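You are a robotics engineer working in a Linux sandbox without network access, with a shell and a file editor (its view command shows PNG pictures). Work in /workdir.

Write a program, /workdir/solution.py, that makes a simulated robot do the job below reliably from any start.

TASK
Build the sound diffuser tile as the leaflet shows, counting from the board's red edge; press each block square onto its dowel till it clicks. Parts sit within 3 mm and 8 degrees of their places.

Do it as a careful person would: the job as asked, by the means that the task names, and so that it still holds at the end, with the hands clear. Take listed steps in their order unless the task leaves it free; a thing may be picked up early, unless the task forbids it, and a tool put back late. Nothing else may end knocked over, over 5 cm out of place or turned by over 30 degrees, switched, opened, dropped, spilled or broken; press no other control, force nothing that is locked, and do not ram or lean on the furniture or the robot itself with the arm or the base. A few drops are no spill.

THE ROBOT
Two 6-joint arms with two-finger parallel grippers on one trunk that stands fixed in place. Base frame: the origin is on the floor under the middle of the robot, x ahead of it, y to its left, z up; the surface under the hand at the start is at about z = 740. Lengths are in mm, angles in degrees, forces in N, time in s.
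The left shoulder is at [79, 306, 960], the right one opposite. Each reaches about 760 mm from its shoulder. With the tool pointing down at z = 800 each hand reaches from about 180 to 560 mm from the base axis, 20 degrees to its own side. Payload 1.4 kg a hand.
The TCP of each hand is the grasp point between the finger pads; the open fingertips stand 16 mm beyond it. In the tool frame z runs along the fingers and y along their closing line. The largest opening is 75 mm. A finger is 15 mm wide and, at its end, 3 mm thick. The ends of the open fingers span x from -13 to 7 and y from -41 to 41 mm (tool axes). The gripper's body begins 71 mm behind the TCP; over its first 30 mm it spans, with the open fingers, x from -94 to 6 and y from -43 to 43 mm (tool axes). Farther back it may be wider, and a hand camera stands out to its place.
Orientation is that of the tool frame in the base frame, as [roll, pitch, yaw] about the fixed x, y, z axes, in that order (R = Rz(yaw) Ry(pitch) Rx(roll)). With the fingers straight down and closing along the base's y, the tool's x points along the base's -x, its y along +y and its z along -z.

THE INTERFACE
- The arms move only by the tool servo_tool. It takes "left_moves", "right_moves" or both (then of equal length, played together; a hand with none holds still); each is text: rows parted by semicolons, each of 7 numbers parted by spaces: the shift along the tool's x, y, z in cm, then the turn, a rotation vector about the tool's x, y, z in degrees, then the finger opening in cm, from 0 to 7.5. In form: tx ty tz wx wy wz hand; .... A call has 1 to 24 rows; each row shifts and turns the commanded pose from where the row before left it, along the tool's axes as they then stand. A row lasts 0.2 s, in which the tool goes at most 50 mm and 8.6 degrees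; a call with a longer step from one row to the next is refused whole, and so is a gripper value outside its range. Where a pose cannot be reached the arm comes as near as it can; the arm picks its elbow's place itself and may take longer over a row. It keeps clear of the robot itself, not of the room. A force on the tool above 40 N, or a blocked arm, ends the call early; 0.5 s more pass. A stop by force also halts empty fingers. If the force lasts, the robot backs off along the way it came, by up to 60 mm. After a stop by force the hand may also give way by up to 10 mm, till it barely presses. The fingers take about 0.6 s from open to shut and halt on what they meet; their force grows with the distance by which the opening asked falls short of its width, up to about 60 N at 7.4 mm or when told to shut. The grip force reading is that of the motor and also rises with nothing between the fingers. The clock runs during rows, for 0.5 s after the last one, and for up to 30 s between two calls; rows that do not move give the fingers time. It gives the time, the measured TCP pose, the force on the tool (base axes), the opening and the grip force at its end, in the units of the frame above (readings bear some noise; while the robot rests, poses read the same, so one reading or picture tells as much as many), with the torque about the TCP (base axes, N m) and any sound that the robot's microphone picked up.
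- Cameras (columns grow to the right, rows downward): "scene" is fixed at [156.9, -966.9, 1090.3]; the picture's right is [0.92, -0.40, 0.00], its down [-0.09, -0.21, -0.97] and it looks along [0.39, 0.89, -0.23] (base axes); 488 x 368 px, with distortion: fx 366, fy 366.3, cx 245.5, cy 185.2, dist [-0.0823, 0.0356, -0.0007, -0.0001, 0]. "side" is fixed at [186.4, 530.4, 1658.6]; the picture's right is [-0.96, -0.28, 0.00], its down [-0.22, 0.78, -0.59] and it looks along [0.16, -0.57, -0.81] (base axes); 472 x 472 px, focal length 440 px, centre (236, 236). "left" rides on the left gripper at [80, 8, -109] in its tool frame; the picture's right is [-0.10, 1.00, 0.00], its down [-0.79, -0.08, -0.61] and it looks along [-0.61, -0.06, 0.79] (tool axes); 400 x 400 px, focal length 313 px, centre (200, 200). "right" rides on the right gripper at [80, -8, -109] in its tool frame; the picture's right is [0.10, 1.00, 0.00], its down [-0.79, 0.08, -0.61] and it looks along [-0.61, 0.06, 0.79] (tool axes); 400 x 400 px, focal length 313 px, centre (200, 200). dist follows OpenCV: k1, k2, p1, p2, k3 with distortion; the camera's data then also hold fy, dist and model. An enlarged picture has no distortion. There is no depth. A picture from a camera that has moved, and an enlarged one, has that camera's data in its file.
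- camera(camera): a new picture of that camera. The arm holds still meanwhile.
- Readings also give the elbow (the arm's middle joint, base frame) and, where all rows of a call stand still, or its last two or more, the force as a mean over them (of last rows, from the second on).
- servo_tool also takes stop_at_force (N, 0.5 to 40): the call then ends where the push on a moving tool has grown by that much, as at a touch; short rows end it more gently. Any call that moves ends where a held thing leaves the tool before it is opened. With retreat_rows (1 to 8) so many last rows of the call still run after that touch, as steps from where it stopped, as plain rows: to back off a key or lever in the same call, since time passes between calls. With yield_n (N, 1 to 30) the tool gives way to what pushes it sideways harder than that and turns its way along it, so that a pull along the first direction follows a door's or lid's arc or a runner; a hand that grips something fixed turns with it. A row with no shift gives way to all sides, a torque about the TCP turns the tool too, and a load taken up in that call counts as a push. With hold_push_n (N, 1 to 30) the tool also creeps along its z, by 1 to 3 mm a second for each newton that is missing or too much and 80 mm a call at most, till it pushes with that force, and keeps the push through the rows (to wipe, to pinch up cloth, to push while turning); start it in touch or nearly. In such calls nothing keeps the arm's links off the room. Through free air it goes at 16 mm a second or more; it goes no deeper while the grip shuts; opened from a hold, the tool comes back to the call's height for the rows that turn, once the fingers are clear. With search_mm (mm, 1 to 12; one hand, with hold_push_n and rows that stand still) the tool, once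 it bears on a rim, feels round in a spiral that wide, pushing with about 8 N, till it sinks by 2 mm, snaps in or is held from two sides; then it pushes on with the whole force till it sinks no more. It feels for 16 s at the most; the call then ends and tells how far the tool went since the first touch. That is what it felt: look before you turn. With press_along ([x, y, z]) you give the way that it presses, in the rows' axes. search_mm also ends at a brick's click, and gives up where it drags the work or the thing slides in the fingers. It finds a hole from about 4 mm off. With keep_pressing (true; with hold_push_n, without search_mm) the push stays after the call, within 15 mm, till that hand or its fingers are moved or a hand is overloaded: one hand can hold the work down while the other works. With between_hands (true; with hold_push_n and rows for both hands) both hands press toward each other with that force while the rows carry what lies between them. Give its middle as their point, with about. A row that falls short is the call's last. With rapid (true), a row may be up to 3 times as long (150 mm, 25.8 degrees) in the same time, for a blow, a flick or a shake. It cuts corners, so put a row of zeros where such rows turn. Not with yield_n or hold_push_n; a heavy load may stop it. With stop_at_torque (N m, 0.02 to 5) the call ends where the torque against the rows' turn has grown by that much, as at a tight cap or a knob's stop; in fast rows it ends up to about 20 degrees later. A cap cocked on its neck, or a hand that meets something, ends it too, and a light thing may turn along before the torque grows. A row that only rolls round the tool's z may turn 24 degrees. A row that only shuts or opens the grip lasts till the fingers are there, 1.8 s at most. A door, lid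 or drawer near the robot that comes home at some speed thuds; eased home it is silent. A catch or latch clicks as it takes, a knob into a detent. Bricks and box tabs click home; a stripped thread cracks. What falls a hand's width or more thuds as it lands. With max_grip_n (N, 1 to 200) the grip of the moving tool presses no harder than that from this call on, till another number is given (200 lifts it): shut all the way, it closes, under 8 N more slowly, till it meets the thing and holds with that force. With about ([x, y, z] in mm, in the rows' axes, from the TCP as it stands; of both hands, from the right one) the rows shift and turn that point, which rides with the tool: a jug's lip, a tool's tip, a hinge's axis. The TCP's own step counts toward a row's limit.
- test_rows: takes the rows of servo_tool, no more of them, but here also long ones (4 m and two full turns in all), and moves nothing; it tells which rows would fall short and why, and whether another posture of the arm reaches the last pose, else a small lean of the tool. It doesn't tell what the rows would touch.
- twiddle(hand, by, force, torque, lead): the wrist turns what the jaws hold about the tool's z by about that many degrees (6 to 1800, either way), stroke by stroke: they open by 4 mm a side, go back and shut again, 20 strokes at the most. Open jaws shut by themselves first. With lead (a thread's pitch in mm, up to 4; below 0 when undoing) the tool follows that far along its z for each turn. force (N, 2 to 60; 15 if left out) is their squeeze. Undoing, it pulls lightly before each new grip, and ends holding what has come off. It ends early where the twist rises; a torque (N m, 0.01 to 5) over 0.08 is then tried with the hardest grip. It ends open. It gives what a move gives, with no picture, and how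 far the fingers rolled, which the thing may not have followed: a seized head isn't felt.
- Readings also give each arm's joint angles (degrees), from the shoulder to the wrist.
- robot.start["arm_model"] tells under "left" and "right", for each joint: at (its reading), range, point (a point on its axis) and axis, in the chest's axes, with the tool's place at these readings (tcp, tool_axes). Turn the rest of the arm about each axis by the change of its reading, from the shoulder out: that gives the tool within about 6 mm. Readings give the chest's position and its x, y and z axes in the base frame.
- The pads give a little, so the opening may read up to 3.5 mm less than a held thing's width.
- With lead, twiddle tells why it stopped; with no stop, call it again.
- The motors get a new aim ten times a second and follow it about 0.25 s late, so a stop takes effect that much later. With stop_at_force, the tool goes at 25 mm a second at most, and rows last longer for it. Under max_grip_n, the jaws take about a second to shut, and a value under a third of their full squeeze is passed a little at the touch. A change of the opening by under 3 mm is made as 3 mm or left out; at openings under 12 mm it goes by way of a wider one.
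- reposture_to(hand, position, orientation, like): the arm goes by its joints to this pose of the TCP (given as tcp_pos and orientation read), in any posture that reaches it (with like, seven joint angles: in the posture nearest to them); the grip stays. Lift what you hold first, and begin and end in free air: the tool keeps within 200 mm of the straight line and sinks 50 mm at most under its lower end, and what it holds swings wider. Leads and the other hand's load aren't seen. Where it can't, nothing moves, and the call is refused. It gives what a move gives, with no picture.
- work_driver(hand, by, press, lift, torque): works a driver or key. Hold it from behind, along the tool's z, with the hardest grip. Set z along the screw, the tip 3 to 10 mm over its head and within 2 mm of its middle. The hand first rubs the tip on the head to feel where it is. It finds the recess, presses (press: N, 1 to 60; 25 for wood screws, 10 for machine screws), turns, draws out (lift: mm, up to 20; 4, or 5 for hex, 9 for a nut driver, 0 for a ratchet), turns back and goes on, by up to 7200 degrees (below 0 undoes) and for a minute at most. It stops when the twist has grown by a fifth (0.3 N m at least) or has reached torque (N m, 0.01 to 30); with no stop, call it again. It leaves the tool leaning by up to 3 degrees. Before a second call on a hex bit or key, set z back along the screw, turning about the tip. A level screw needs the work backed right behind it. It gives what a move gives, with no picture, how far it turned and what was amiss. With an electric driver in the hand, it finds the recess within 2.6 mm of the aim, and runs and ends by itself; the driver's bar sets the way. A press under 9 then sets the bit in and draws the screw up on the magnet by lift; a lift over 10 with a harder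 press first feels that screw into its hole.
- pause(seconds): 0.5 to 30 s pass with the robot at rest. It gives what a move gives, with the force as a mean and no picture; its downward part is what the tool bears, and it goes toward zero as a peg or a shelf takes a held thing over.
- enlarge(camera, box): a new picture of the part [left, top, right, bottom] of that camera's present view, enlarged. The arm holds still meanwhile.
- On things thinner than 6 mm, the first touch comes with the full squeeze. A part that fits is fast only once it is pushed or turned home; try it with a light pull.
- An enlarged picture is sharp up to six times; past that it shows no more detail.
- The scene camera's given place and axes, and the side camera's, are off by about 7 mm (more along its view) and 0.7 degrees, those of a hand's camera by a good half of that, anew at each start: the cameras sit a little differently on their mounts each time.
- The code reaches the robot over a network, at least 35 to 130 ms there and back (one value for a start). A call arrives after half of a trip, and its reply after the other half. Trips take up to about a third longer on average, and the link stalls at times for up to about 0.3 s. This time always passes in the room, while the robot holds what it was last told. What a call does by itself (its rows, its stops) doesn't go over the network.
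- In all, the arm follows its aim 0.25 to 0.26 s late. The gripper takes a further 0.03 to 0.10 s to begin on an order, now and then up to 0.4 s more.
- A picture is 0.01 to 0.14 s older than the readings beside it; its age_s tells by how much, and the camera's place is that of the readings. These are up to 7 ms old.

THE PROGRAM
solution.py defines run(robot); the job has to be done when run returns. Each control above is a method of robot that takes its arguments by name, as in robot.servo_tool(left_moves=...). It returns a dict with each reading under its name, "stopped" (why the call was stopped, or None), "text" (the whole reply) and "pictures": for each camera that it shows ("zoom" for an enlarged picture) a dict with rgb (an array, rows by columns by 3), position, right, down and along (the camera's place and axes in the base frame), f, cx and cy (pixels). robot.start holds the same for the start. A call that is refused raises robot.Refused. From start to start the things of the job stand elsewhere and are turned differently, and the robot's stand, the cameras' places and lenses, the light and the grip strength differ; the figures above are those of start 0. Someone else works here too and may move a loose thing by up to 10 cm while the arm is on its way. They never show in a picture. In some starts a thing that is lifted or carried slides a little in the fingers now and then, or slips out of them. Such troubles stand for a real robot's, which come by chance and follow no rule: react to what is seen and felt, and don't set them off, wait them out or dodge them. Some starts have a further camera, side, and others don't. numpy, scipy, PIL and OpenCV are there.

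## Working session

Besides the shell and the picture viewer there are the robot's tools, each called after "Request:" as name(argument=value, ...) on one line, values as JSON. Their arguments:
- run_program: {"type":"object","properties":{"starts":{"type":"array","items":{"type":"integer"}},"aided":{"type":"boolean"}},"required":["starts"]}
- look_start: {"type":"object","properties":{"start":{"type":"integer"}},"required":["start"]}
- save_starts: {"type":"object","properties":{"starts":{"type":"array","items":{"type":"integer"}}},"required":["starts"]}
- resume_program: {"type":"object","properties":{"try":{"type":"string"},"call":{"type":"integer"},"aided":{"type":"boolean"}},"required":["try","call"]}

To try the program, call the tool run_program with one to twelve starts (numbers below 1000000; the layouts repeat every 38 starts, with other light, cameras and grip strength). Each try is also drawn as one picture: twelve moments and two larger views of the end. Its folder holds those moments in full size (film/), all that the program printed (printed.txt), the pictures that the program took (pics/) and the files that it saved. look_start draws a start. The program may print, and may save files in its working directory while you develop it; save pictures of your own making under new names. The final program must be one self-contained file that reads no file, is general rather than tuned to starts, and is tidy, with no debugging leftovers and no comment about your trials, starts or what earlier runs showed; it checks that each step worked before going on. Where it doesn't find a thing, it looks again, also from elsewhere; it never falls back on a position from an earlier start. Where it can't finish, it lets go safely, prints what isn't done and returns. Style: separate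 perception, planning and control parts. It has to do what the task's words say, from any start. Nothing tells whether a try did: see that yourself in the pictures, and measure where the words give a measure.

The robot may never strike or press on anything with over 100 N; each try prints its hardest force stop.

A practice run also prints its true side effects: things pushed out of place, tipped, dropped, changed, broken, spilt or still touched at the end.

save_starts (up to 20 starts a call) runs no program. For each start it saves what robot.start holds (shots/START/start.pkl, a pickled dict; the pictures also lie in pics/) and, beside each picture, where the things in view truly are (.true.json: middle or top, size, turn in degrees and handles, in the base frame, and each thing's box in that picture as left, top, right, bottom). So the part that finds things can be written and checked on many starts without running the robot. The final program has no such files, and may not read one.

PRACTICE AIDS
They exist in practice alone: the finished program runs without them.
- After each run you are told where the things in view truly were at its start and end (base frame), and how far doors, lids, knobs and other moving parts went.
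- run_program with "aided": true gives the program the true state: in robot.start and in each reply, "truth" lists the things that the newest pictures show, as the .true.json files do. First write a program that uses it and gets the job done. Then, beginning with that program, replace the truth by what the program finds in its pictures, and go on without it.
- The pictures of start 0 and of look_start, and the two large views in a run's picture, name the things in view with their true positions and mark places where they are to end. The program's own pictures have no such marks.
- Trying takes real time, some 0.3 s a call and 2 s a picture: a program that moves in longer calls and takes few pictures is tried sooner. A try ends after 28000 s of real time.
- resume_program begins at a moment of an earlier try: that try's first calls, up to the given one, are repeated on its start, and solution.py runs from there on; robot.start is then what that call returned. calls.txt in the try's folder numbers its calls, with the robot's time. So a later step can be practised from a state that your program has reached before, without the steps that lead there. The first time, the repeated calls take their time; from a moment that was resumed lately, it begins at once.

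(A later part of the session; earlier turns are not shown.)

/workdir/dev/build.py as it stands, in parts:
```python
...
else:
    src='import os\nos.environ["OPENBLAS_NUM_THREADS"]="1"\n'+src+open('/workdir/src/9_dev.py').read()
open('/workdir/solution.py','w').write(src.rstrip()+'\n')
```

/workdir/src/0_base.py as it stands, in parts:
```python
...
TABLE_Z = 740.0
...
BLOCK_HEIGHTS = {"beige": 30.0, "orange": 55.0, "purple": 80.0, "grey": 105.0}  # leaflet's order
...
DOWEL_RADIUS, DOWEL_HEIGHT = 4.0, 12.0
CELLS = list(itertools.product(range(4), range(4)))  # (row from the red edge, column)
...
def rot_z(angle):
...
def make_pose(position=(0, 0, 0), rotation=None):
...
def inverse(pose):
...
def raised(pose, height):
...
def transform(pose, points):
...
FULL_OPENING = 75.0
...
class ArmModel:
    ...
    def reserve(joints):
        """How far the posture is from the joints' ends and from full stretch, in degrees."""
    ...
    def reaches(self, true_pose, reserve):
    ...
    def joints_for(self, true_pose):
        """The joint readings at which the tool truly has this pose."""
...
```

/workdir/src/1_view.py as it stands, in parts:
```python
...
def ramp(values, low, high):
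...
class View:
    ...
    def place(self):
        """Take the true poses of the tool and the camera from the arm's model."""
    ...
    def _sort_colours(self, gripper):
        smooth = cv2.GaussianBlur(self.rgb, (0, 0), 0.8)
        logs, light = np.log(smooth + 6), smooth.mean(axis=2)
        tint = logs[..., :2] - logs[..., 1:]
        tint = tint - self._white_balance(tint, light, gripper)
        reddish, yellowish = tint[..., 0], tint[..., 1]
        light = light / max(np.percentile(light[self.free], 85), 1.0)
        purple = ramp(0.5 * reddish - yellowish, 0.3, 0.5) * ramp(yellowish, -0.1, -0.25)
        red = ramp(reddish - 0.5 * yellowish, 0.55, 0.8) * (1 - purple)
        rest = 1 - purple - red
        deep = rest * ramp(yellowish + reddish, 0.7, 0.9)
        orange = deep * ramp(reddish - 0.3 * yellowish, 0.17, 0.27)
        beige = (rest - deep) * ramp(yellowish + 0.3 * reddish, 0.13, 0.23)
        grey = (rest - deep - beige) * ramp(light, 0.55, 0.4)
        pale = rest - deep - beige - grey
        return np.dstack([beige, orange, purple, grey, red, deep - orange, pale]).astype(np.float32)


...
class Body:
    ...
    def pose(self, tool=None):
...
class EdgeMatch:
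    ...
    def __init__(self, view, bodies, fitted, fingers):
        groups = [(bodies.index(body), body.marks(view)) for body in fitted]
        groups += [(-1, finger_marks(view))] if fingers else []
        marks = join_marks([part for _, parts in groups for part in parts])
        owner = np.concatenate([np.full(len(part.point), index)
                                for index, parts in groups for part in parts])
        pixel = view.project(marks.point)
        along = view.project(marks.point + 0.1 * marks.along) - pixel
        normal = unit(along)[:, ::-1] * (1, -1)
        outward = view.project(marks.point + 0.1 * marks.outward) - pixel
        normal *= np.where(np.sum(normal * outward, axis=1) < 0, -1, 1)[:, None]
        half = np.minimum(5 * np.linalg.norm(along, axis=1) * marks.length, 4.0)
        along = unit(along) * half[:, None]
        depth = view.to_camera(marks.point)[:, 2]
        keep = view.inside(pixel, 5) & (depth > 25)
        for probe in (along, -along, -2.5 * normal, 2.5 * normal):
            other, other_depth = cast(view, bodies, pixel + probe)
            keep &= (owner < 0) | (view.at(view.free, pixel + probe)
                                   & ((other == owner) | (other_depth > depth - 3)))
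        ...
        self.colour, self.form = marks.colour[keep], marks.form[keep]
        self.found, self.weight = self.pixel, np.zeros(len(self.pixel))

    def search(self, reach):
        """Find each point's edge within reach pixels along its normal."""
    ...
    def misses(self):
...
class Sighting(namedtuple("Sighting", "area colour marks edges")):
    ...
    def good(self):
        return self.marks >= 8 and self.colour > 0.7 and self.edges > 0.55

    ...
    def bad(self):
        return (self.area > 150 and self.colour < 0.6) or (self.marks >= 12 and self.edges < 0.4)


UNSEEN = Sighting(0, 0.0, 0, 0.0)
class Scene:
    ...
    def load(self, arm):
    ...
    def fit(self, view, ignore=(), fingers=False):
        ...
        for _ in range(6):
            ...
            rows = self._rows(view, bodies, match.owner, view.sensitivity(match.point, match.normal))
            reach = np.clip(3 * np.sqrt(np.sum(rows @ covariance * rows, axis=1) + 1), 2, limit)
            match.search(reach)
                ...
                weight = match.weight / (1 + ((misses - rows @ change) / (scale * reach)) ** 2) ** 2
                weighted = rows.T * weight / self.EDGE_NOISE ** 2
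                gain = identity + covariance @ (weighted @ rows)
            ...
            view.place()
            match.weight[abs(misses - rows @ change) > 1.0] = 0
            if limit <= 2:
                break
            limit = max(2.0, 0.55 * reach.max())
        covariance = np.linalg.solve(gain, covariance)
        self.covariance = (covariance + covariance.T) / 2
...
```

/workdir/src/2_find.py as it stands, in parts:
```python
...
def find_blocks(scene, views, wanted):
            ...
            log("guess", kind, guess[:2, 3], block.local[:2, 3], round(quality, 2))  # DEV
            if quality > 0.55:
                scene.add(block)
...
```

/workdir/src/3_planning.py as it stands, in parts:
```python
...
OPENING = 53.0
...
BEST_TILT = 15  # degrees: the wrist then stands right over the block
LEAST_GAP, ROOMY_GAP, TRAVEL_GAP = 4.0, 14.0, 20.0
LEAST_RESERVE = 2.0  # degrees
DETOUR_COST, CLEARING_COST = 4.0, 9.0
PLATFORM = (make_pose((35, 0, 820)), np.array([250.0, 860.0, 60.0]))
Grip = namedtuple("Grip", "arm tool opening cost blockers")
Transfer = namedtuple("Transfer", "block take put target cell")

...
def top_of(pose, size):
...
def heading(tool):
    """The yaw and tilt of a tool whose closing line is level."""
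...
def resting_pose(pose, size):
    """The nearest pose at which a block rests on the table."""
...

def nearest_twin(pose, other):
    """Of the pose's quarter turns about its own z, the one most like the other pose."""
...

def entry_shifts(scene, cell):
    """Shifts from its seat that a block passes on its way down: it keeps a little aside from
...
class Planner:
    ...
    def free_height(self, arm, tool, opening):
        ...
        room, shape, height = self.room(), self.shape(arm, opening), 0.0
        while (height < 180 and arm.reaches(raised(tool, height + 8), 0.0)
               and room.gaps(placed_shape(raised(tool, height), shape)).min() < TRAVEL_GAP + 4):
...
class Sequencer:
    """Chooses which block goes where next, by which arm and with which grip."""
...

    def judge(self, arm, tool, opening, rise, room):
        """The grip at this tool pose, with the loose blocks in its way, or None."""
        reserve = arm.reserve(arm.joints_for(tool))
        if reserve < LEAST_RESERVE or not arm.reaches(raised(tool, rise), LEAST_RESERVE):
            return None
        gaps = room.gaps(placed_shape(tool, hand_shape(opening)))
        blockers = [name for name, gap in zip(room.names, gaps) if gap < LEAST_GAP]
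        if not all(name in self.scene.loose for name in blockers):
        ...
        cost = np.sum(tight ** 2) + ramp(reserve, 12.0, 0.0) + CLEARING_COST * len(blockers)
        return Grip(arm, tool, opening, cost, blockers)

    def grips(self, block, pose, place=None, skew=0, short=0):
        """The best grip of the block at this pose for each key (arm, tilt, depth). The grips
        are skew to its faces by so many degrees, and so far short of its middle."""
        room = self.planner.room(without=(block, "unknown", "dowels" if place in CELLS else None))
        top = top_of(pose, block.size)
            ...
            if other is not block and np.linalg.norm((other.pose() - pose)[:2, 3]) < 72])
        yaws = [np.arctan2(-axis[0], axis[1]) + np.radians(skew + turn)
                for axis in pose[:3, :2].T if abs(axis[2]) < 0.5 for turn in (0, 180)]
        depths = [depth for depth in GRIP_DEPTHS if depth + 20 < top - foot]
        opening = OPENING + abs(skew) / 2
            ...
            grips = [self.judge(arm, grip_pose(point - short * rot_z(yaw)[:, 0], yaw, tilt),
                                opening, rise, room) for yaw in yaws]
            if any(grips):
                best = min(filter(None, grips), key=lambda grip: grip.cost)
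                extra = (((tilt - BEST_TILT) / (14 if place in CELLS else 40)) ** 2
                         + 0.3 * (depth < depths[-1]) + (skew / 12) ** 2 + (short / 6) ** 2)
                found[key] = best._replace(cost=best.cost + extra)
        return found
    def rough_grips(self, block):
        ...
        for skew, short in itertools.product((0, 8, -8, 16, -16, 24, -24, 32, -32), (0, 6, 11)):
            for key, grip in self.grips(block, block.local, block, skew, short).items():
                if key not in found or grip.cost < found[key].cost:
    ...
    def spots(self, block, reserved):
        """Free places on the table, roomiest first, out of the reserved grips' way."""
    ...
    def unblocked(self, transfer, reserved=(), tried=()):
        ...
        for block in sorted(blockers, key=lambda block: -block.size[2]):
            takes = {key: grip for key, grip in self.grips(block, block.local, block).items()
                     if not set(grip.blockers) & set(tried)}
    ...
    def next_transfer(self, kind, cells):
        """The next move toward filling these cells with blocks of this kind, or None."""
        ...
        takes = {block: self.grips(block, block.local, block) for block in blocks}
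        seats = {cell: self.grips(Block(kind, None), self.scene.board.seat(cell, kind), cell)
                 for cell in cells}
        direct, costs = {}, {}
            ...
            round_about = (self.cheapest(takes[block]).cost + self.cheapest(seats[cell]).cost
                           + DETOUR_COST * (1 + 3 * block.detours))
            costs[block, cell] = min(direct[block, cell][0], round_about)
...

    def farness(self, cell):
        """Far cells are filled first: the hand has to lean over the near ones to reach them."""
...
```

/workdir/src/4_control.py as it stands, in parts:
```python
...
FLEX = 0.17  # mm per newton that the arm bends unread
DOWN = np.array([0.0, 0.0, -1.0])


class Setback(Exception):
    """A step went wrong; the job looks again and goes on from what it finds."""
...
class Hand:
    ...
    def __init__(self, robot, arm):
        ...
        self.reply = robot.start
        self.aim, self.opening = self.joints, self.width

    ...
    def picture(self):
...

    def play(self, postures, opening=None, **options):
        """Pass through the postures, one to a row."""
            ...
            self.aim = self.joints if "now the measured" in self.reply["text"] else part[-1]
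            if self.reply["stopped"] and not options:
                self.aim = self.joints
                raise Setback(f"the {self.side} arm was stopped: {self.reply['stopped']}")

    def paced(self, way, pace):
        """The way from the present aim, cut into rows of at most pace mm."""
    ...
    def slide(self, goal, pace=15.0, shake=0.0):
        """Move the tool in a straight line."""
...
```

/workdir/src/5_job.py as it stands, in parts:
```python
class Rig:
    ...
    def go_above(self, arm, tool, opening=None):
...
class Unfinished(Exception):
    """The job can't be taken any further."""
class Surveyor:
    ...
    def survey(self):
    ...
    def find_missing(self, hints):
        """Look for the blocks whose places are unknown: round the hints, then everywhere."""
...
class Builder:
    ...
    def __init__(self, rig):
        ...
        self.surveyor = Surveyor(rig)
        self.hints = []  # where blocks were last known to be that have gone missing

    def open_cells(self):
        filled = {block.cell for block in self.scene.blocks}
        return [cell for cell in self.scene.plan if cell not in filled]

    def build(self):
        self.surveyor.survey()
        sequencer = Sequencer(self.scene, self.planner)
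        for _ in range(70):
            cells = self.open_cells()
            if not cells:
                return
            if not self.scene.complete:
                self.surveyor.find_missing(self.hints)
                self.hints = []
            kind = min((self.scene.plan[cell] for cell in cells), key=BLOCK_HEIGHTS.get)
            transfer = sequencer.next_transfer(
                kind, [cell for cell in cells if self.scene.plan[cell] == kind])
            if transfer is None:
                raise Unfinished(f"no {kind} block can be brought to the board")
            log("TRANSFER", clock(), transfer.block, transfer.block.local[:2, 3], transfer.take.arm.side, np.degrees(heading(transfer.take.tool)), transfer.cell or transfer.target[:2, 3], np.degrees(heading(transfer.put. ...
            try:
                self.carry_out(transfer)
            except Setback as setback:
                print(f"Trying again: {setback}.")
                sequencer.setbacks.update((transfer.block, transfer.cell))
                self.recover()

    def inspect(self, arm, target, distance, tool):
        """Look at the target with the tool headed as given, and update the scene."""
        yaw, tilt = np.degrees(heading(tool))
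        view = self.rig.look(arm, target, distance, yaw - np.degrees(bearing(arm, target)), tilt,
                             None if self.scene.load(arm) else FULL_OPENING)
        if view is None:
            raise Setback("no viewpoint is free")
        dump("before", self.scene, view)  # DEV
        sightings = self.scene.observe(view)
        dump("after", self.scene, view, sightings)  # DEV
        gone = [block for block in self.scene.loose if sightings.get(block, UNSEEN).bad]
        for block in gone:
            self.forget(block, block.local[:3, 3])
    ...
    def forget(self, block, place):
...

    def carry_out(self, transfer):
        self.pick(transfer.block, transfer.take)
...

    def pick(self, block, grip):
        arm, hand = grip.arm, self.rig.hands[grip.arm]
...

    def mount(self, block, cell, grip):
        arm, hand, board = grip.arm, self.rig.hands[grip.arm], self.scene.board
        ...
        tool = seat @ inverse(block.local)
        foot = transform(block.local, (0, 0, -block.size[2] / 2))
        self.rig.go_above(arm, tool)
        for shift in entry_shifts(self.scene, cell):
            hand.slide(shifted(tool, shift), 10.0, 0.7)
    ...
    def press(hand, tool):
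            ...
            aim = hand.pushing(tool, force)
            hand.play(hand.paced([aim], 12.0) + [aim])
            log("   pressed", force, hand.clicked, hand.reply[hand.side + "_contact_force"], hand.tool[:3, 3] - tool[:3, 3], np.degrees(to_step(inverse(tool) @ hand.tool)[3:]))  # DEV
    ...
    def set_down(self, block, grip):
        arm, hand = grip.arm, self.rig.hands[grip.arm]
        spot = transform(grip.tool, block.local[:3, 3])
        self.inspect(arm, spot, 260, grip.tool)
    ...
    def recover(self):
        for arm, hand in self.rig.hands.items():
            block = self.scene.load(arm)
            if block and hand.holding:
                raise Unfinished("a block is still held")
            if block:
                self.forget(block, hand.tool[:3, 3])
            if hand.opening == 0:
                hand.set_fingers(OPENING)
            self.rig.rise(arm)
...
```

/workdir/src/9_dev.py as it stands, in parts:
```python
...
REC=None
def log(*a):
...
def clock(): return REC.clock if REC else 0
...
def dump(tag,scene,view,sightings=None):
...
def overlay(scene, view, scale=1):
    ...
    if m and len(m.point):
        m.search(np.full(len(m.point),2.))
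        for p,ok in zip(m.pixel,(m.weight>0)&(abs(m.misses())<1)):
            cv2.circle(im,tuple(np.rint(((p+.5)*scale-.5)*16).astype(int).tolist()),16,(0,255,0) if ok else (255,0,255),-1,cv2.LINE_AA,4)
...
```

View /workdir/view/a.png

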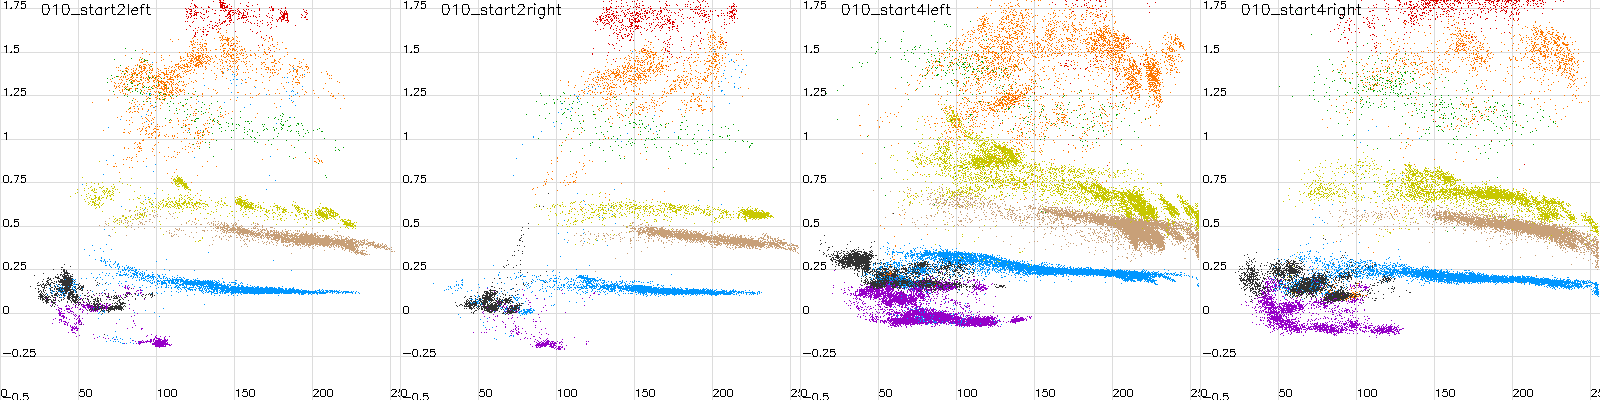

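```bash
cd /workdir; python3 - <<'E'
p='/workdir/src/1_view.py'; s=open(p).read()
s=s.replace("logs, light = np.log(smooth + 6), smooth.mean(axis=2)","logs, light = np.log(smooth + 6) + 0.2 * (smooth / 255) ** 4, smooth.mean(axis=2)")
s=s.replace("ramp(yellowish + 0.3 * reddish, 0.13, 0.23)","ramp(yellowish + 0.3 * reddish, 0.11, 0.19)")
s=s.replace("return (self.area > 150 and self.colour < 0.6) or (self.marks >= 12 and self.edges < 0.4)",
"return self.area > 300 and self.colour + (self.edges if self.marks >= 8 else self.colour) < 0.9")
s=s.replace("return self.marks >= 8 and self.colour > 0.7 and self.edges > 0.55","return self.marks >= 8 and self.edges > 0.55 and self.colour + self.edges > 1.35")
s=s.replace('''        self.found, self.weight =''','''        self.slack = np.hypot(1.0, 0.35 * view.focal / depth[keep])  # pixels
        self.found, self.weight =''')
s=s.replace("reach = np.clip(3 * np.sqrt(np.sum(rows @ covariance * rows, axis=1) + 1), 2, limit)","reach = np.minimum(3 * np.sqrt(np.sum(rows @ covariance * rows, axis=1) + 1), limit)\n            last, limit = limit <= 2, max(2.0, 0.55 * reach.max())\n            reach = np.maximum(reach, 2 * match.slack)")
s=s.replace("weighted = rows.T * weight / self.EDGE_NOISE ** 2","weighted = rows.T * weight / (self.EDGE_NOISE * match.slack) ** 2")
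s=s.replace('''> 1.0] = 0
            if limit <= 2:
                break
            limit = max(2.0, 0.55 * reach.max())
''','''> match.slack] = 0
            if last:
                break
''')
open(p,'w').write(s)
p='/workdir/src/9_dev.py'; s=open(p).read()
s=s.replace("m.search(np.full(len(m.point),2.))","m.search(2*m.slack)").replace("abs(m.misses())<1)","abs(m.misses())<m.slack)")
open(p,'w').write(s)
p='/workdir/src/2_find.py'; s=open(p).read()
s=s.replace("quality > 0.55","quality > 0.48")
open(p,'w').write(s)

p='/workdir/src/4_control.py'; s=open(p).read()
s=s.replace("self.aim, self.opening = self.joints, self.width","self.aim, self.opening = self.joints, FULL_OPENING")
s=s.replace('def play(self, postures, opening=None, **options):','def play(self, postures, opening=None, may_stop=False, **options):')
s=s.replace('''if self.reply["stopped"] and not options:
                self.aim = self.joints
                raise Setback(f"the {self.side} arm was stopped: {self.reply['stopped']}")
''','''if self.reply["stopped"] and may_stop:
                return
            if self.reply["stopped"]:
                raise Setback(f"the {self.side} arm was {self.reply['stopped']}")
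''')
open(p,'w').write(s)

p='/workdir/src/3_planning.py'; s=open(p).read()
s=s.replace('''    def judge(self, arm, tool, opening, rise, room):
        """The grip at this tool pose, with the loose blocks in its way, or None."""
''','''    def site(self, block, pose, pressed):
        foot = 2 * pose[2, 3] - top_of(pose, block.size)
        rise = 22 + max([DOWEL_HEIGHT] + [
            top_of(other.pose(), other.size) - foot for other in self.scene.resting
            if other is not block and np.linalg.norm((other.pose() - pose)[:2, 3]) < 72])
        return Site(self.planner.room((block, "unknown", pressed and "dowels")), rise, pressed)

    def judge(self, arm, tool, opening, site):
        """The grip at this tool pose, with the loose blocks in its way, or None."""
        room, rise, pressed = site
        joints = arm.joints_for(tool)
''')
s=s.replace("reserve = arm.reserve(arm.joints_for(tool))\n        if reserve <","reserve = arm.reserve(joints)\n        if reserve <")
s=s.replace('''        return Grip(arm, tool, opening, cost, blockers)''','''        cost += ((np.degrees(heading(tool)[1]) - BEST_TILT) / 35) ** 2
        if pressed:
            lead = arm.lead(joints, tool[:3, 3], PRESS_FORCES[0] * DOWN)
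            cost += (np.degrees(np.linalg.norm(lead[3:])) / 11) ** 4
        return Grip(arm, tool, opening, cost, blockers)''')
a=s.index('        room = self.planner.room(without=(block, "unknown", "dowels" if'); b=s.index('        yaws = [np.arctan2(-axis')
s=s[:a]+'''        site, top = self.site(block, pose, pressed), top_of(pose, block.size)
'''+s[b:]
s=s.replace("if depth + 20 < top - foot]","if depth + 20 < 2 * (top - pose[2, 3])]")
s=s.replace("opening, rise, room) for yaw in yaws]","opening, site) for yaw in yaws]")
s=s.replace('''                extra = (((tilt - BEST_TILT) / (14 if place in CELLS else 40)) ** 2
                         + 0.3 * (depth < depths[-1]) + (skew / 12) ** 2 + (short / 6) ** 2)
''','''                extra = 0.3 * (depth < depths[-1]) + (skew / 12) ** 2 + (short / 6) ** 2
''')
s=s.replace("def grips(self, block, pose, place=None, skew=0, short=0)","def grips(self, block, pose, pressed=False, skew=0, short=0)")
s=s.replace("self.grips(block, block.local, block, skew, short)","self.grips(block, block.local, False, skew, short)").replace("self.grips(block, block.local, block)","self.grips(block, block.local)")
s=s.replace("self.scene.board.seat(cell, kind), cell)\n                 for cell","self.scene.board.seat(cell, kind), True)\n                 for cell")
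s=s.replace('Transfer = namedtuple','Site = namedtuple("Site", "room rise pressed")\nTransfer = namedtuple')
s=s.replace("DETOUR_COST, CLEARING","PRESS_FORCES = (26.0, 31.0, 36.0)\nDOWN = np.array([0.0, 0.0, -1.0])\nDETOUR_COST, CLEARING")
s=s.replace("(1 + 3 * block.detours)","(1 + block.detours ** 2 / 2)")
s=s.replace('''    def farness(self, cell):''','''    def delivery(self, block, planned):
        """Where the held block can go as it now sits in the fingers: to the planned place if
        there is one, else onto a free spot of the table. None if there is no such place."""
        def places():
            if planned and planned.cell:
                seat = self.scene.board.seat(planned.cell, block.kind)
                yield [seat @ make_pose(rotation=rot_z(turn)) for turn in QUARTERS], planned.cell
            elif planned:
                yield [resting_pose(planned.put.tool @ block.local, block.size)], None
            for _, spot in self.spots(block, ()):
                yield [make_pose(np.r_[spot, TABLE_Z + block.size[2] / 2], rot_z(yaw))
                       for yaw in np.radians(np.arange(0, 360, 20))], None

        for targets, cell in places():
            site = self.site(block, targets[0], bool(cell))
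            puts = [self.judge(block.carrier, target @ inverse(block.local), OPENING, site, 2.5)
                    for target in targets]
            puts = [put for put in puts if put and not put.blockers]
            if puts:
                put = min(puts, key=lambda put: put.cost)
                return Transfer(block, None, put, put.tool @ block.local, cell)
        return None

    def farness(self, cell):''')
s=s.replace("def judge(self, arm, tool, opening, site):","def judge(self, arm, tool, opening, site, grace=0.0):")
s=s.replace('''with the loose blocks in its way, or None."""
        room, rise''','''with the loose blocks in its way, or None. The limits
        on gaps and on the joints' reserve are eased by grace."""
        room, rise''')
s=s.replace("if reserve < LEAST_RESERVE or not arm.reaches(raised(tool, rise), LEAST_RESERVE):","if min(reserve, arm.reserve(arm.joints_for(raised(tool, rise)))) < LEAST_RESERVE - 2 * grace:")
s=s.replace("if gap < LEAST_GAP]","if gap < LEAST_GAP - grace]")
s=s.replace("arm.reaches(raised(tool, height + 8), 0.0)","arm.reaches(raised(tool, height + 8), -5.0)")
a=s.index('def nearest_twin'); b=s.index('def entry_shifts'); s=s[:a]+s[b:]
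s=s.replace("DOWN = np.array","QUARTERS = np.radians([0, 90, 180, 270])\nDOWN = np.array")
open(p,'w').write(s)
p='/workdir/src/4_control.py'; s=open(p).read()
s=s.replace("DOWN = np.array([0.0, 0.0, -1.0])\n","")
open(p,'w').write(s)

p='/workdir/src/5_job.py'; s=open(p).read()
a=s.index('    def build(self):'); b=s.index('    def inspect(')
s=s[:a]+'''    def build(self):
        self.surveyor.survey()
        self.sequencer = Sequencer(self.scene, self.planner)
        for _ in range(120):
            if not self.open_cells():
                return
            try:
                self.take_step()
            except Setback as setback:
                print(f"Trying again: {setback}.")
                log("SETBACK", clock(), REC.n, setback)  # DEV
                self.recover()
        raise Unfinished("too many steps went wrong")

    def take_step(self):
        """Deliver the block that is held, or else pick up the next one."""
        if not self.scene.complete:
            self.surveyor.find_missing(self.hints)
            self.hints = []
        held = [block for block in self.scene.blocks if block not in self.scene.resting]
        if held:
            self.deliver(held[0])
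            return
        cells = self.open_cells()
        kind = min((self.scene.plan[cell] for cell in cells), key=BLOCK_HEIGHTS.get)
        self.transfer = transfer = self.sequencer.next_transfer(
            kind, [cell for cell in cells if self.scene.plan[cell] == kind])
        if transfer is None:
            dump("stuck", self.scene, self.rig.hands[self.scene.arms["left"]].picture())  # DEV
            raise Unfinished(f"no {kind} block can be brought to the board")
        log("TRANSFER", clock(), REC.n, transfer.block, transfer.block.local[:2, 3], transfer.take.arm.side, np.degrees(heading(transfer.take.tool)), transfer.cell or transfer.target[:2, 3], np.degrees(heading(transfer.put.tool)))  # DEV
        self.failures = 0
        self.pick(transfer.block, transfer.take)

'''+s[b:]
a=s.index('    def carry_out('); b=s.index('    def pick(')
s=s[:a]+s[b:]
a=s.index('    def mount('); b=s.index('        foot = transform(block.local')
s=s[:a]+'''    def deliver(self, block):
        arm, board = block.carrier, self.scene.board
        planned = self.transfer if self.failures < 3 else self.sequencer.delivery(block, None)
        if planned is None or self.failures > 5:
            raise Unfinished(f"the held {block} can't be put down")
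        target = transform(planned.target, (0, 0, -block.size[2] / 2))
        for distance in (230, 300, 360):
            sightings = self.inspect(arm, target, distance, planned.put.tool)
            if sightings.get(block, UNSEEN).good and (sightings.get(board, UNSEEN).good
                                                      or not planned.cell):
                break
        else:
            raise Setback(f"the held {block} and its place aren't seen clearly")
        self.transfer = self.sequencer.delivery(block, planned)
        if self.transfer is None:
            raise Unfinished(f"there is no place for the held {block}")
        if self.transfer.cell:
            self.mount(block, self.transfer.cell, self.transfer.put)
        else:
            self.set_down(block, self.transfer.put)

    def mount(self, block, cell, grip):
        arm, hand, board = grip.arm, self.rig.hands[grip.arm], self.scene.board
        tool, seat = grip.tool, grip.tool @ block.local
'''+s[b:]
a=s.index('        spot = transform(grip.tool'); b=s.index('        self.rig.go_above(arm, tool)\n        hand.slide(raised(tool, -2')
s=s[:a]+'        tool = grip.tool\n'+s[b:]
s=s.replace('''        for arm, hand in self.rig.hands.items():
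            block = self.scene.load(arm)
            if block and hand.holding:
                raise Unfinished("a block is still held")
            if block:
                self.forget(block, hand.tool[:3, 3])
            if hand.opening == 0:
''','''        self.failures += 1
        if self.transfer:
            self.sequencer.setbacks.update((self.transfer.block, self.transfer.cell))
        for arm, hand in self.rig.hands.items():
            block = self.scene.load(arm)
            if block and not hand.holding:
                self.forget(block, hand.tool[:3, 3])
            if hand.opening == 0 and not hand.holding:
''')
s=s.replace('''have gone missing
''','''have gone missing
        self.sequencer = self.transfer = None
        self.failures = 0  # of the present transfer
''')
s=s.replace("hand.play(hand.paced([aim], 12.0) + [aim])","before = hand.joints  # DEV\n            hand.play(hand.paced([aim], 12.0) + [aim], may_stop=True)\n            log('   lead', np.degrees(aim - before), 'gave', np.degrees(hand.joints - before).round(2).tolist())  # DEV")
open(p,'w').write(s)
E
python3 dev/build.py; (python3 dev/t2.py $(seq 0 2 37) > /tmp/a.txt 2>&1 &  python3 dev/t2.py $(seq 1 2 37) > /tmp/b.txt 2>&1; wait); sort -n /tmp/a.txt /tmp/b.txt | grep -E 'FAIL| [a-z][LR][45]|Err'
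```

```text
1 bR15 bR0 bL15 *gR15 bR-10 oR15 oR8 oR8 oR40 pR15 pR8 pL22 gR15 gR8 gL15 gR15 t4/0.5
8 bR8 bR22 bR28 *bL15 bL28 oR15 oR8 oR15 oL34 pL34 pR8 pR22 gR22 gR22 gL15 gR40 t3/0.4
9 bR22 bR22 bR28 bR8 oR15 oR8 oL28 oR28 pR28 pR40 *pL28 pR28 gR28 gR22 gL34 gR15 t3/0.7
17 bL15 bL15 bR15 bR8 oR28 oL22 oL8 oL0 pL15 pR15 pL40 gL34 gL28 gR15 gR22 t3/0.5
20 bR22 bR15 bR15 *bL50 bR15 oR15 oR15 oR22 *oL15 oR28 pR28 pR15 *pL15 pR28 gR28 gR22 gL34 gR40 t6/1.8
22 bR22 bR22 *gR22 bR22 *gL40 bL40 oR15 oR8 oR22 *oL45 oR8 pR28 pR15 pR22 gR28 gR28 gL40 gR15 t5/1.7
23 bL34 bL22 bR0 bL15 oR28 oR28 oL15 FAIL orange[array([ 762., -205.])] t6/4.3
25 bL22 bR15 bL8 bL28 oR34 oL34 oL8 oR28 pL34 pL28 pL28 gL40 gL28 gR22 gR40 t3/0.4
```

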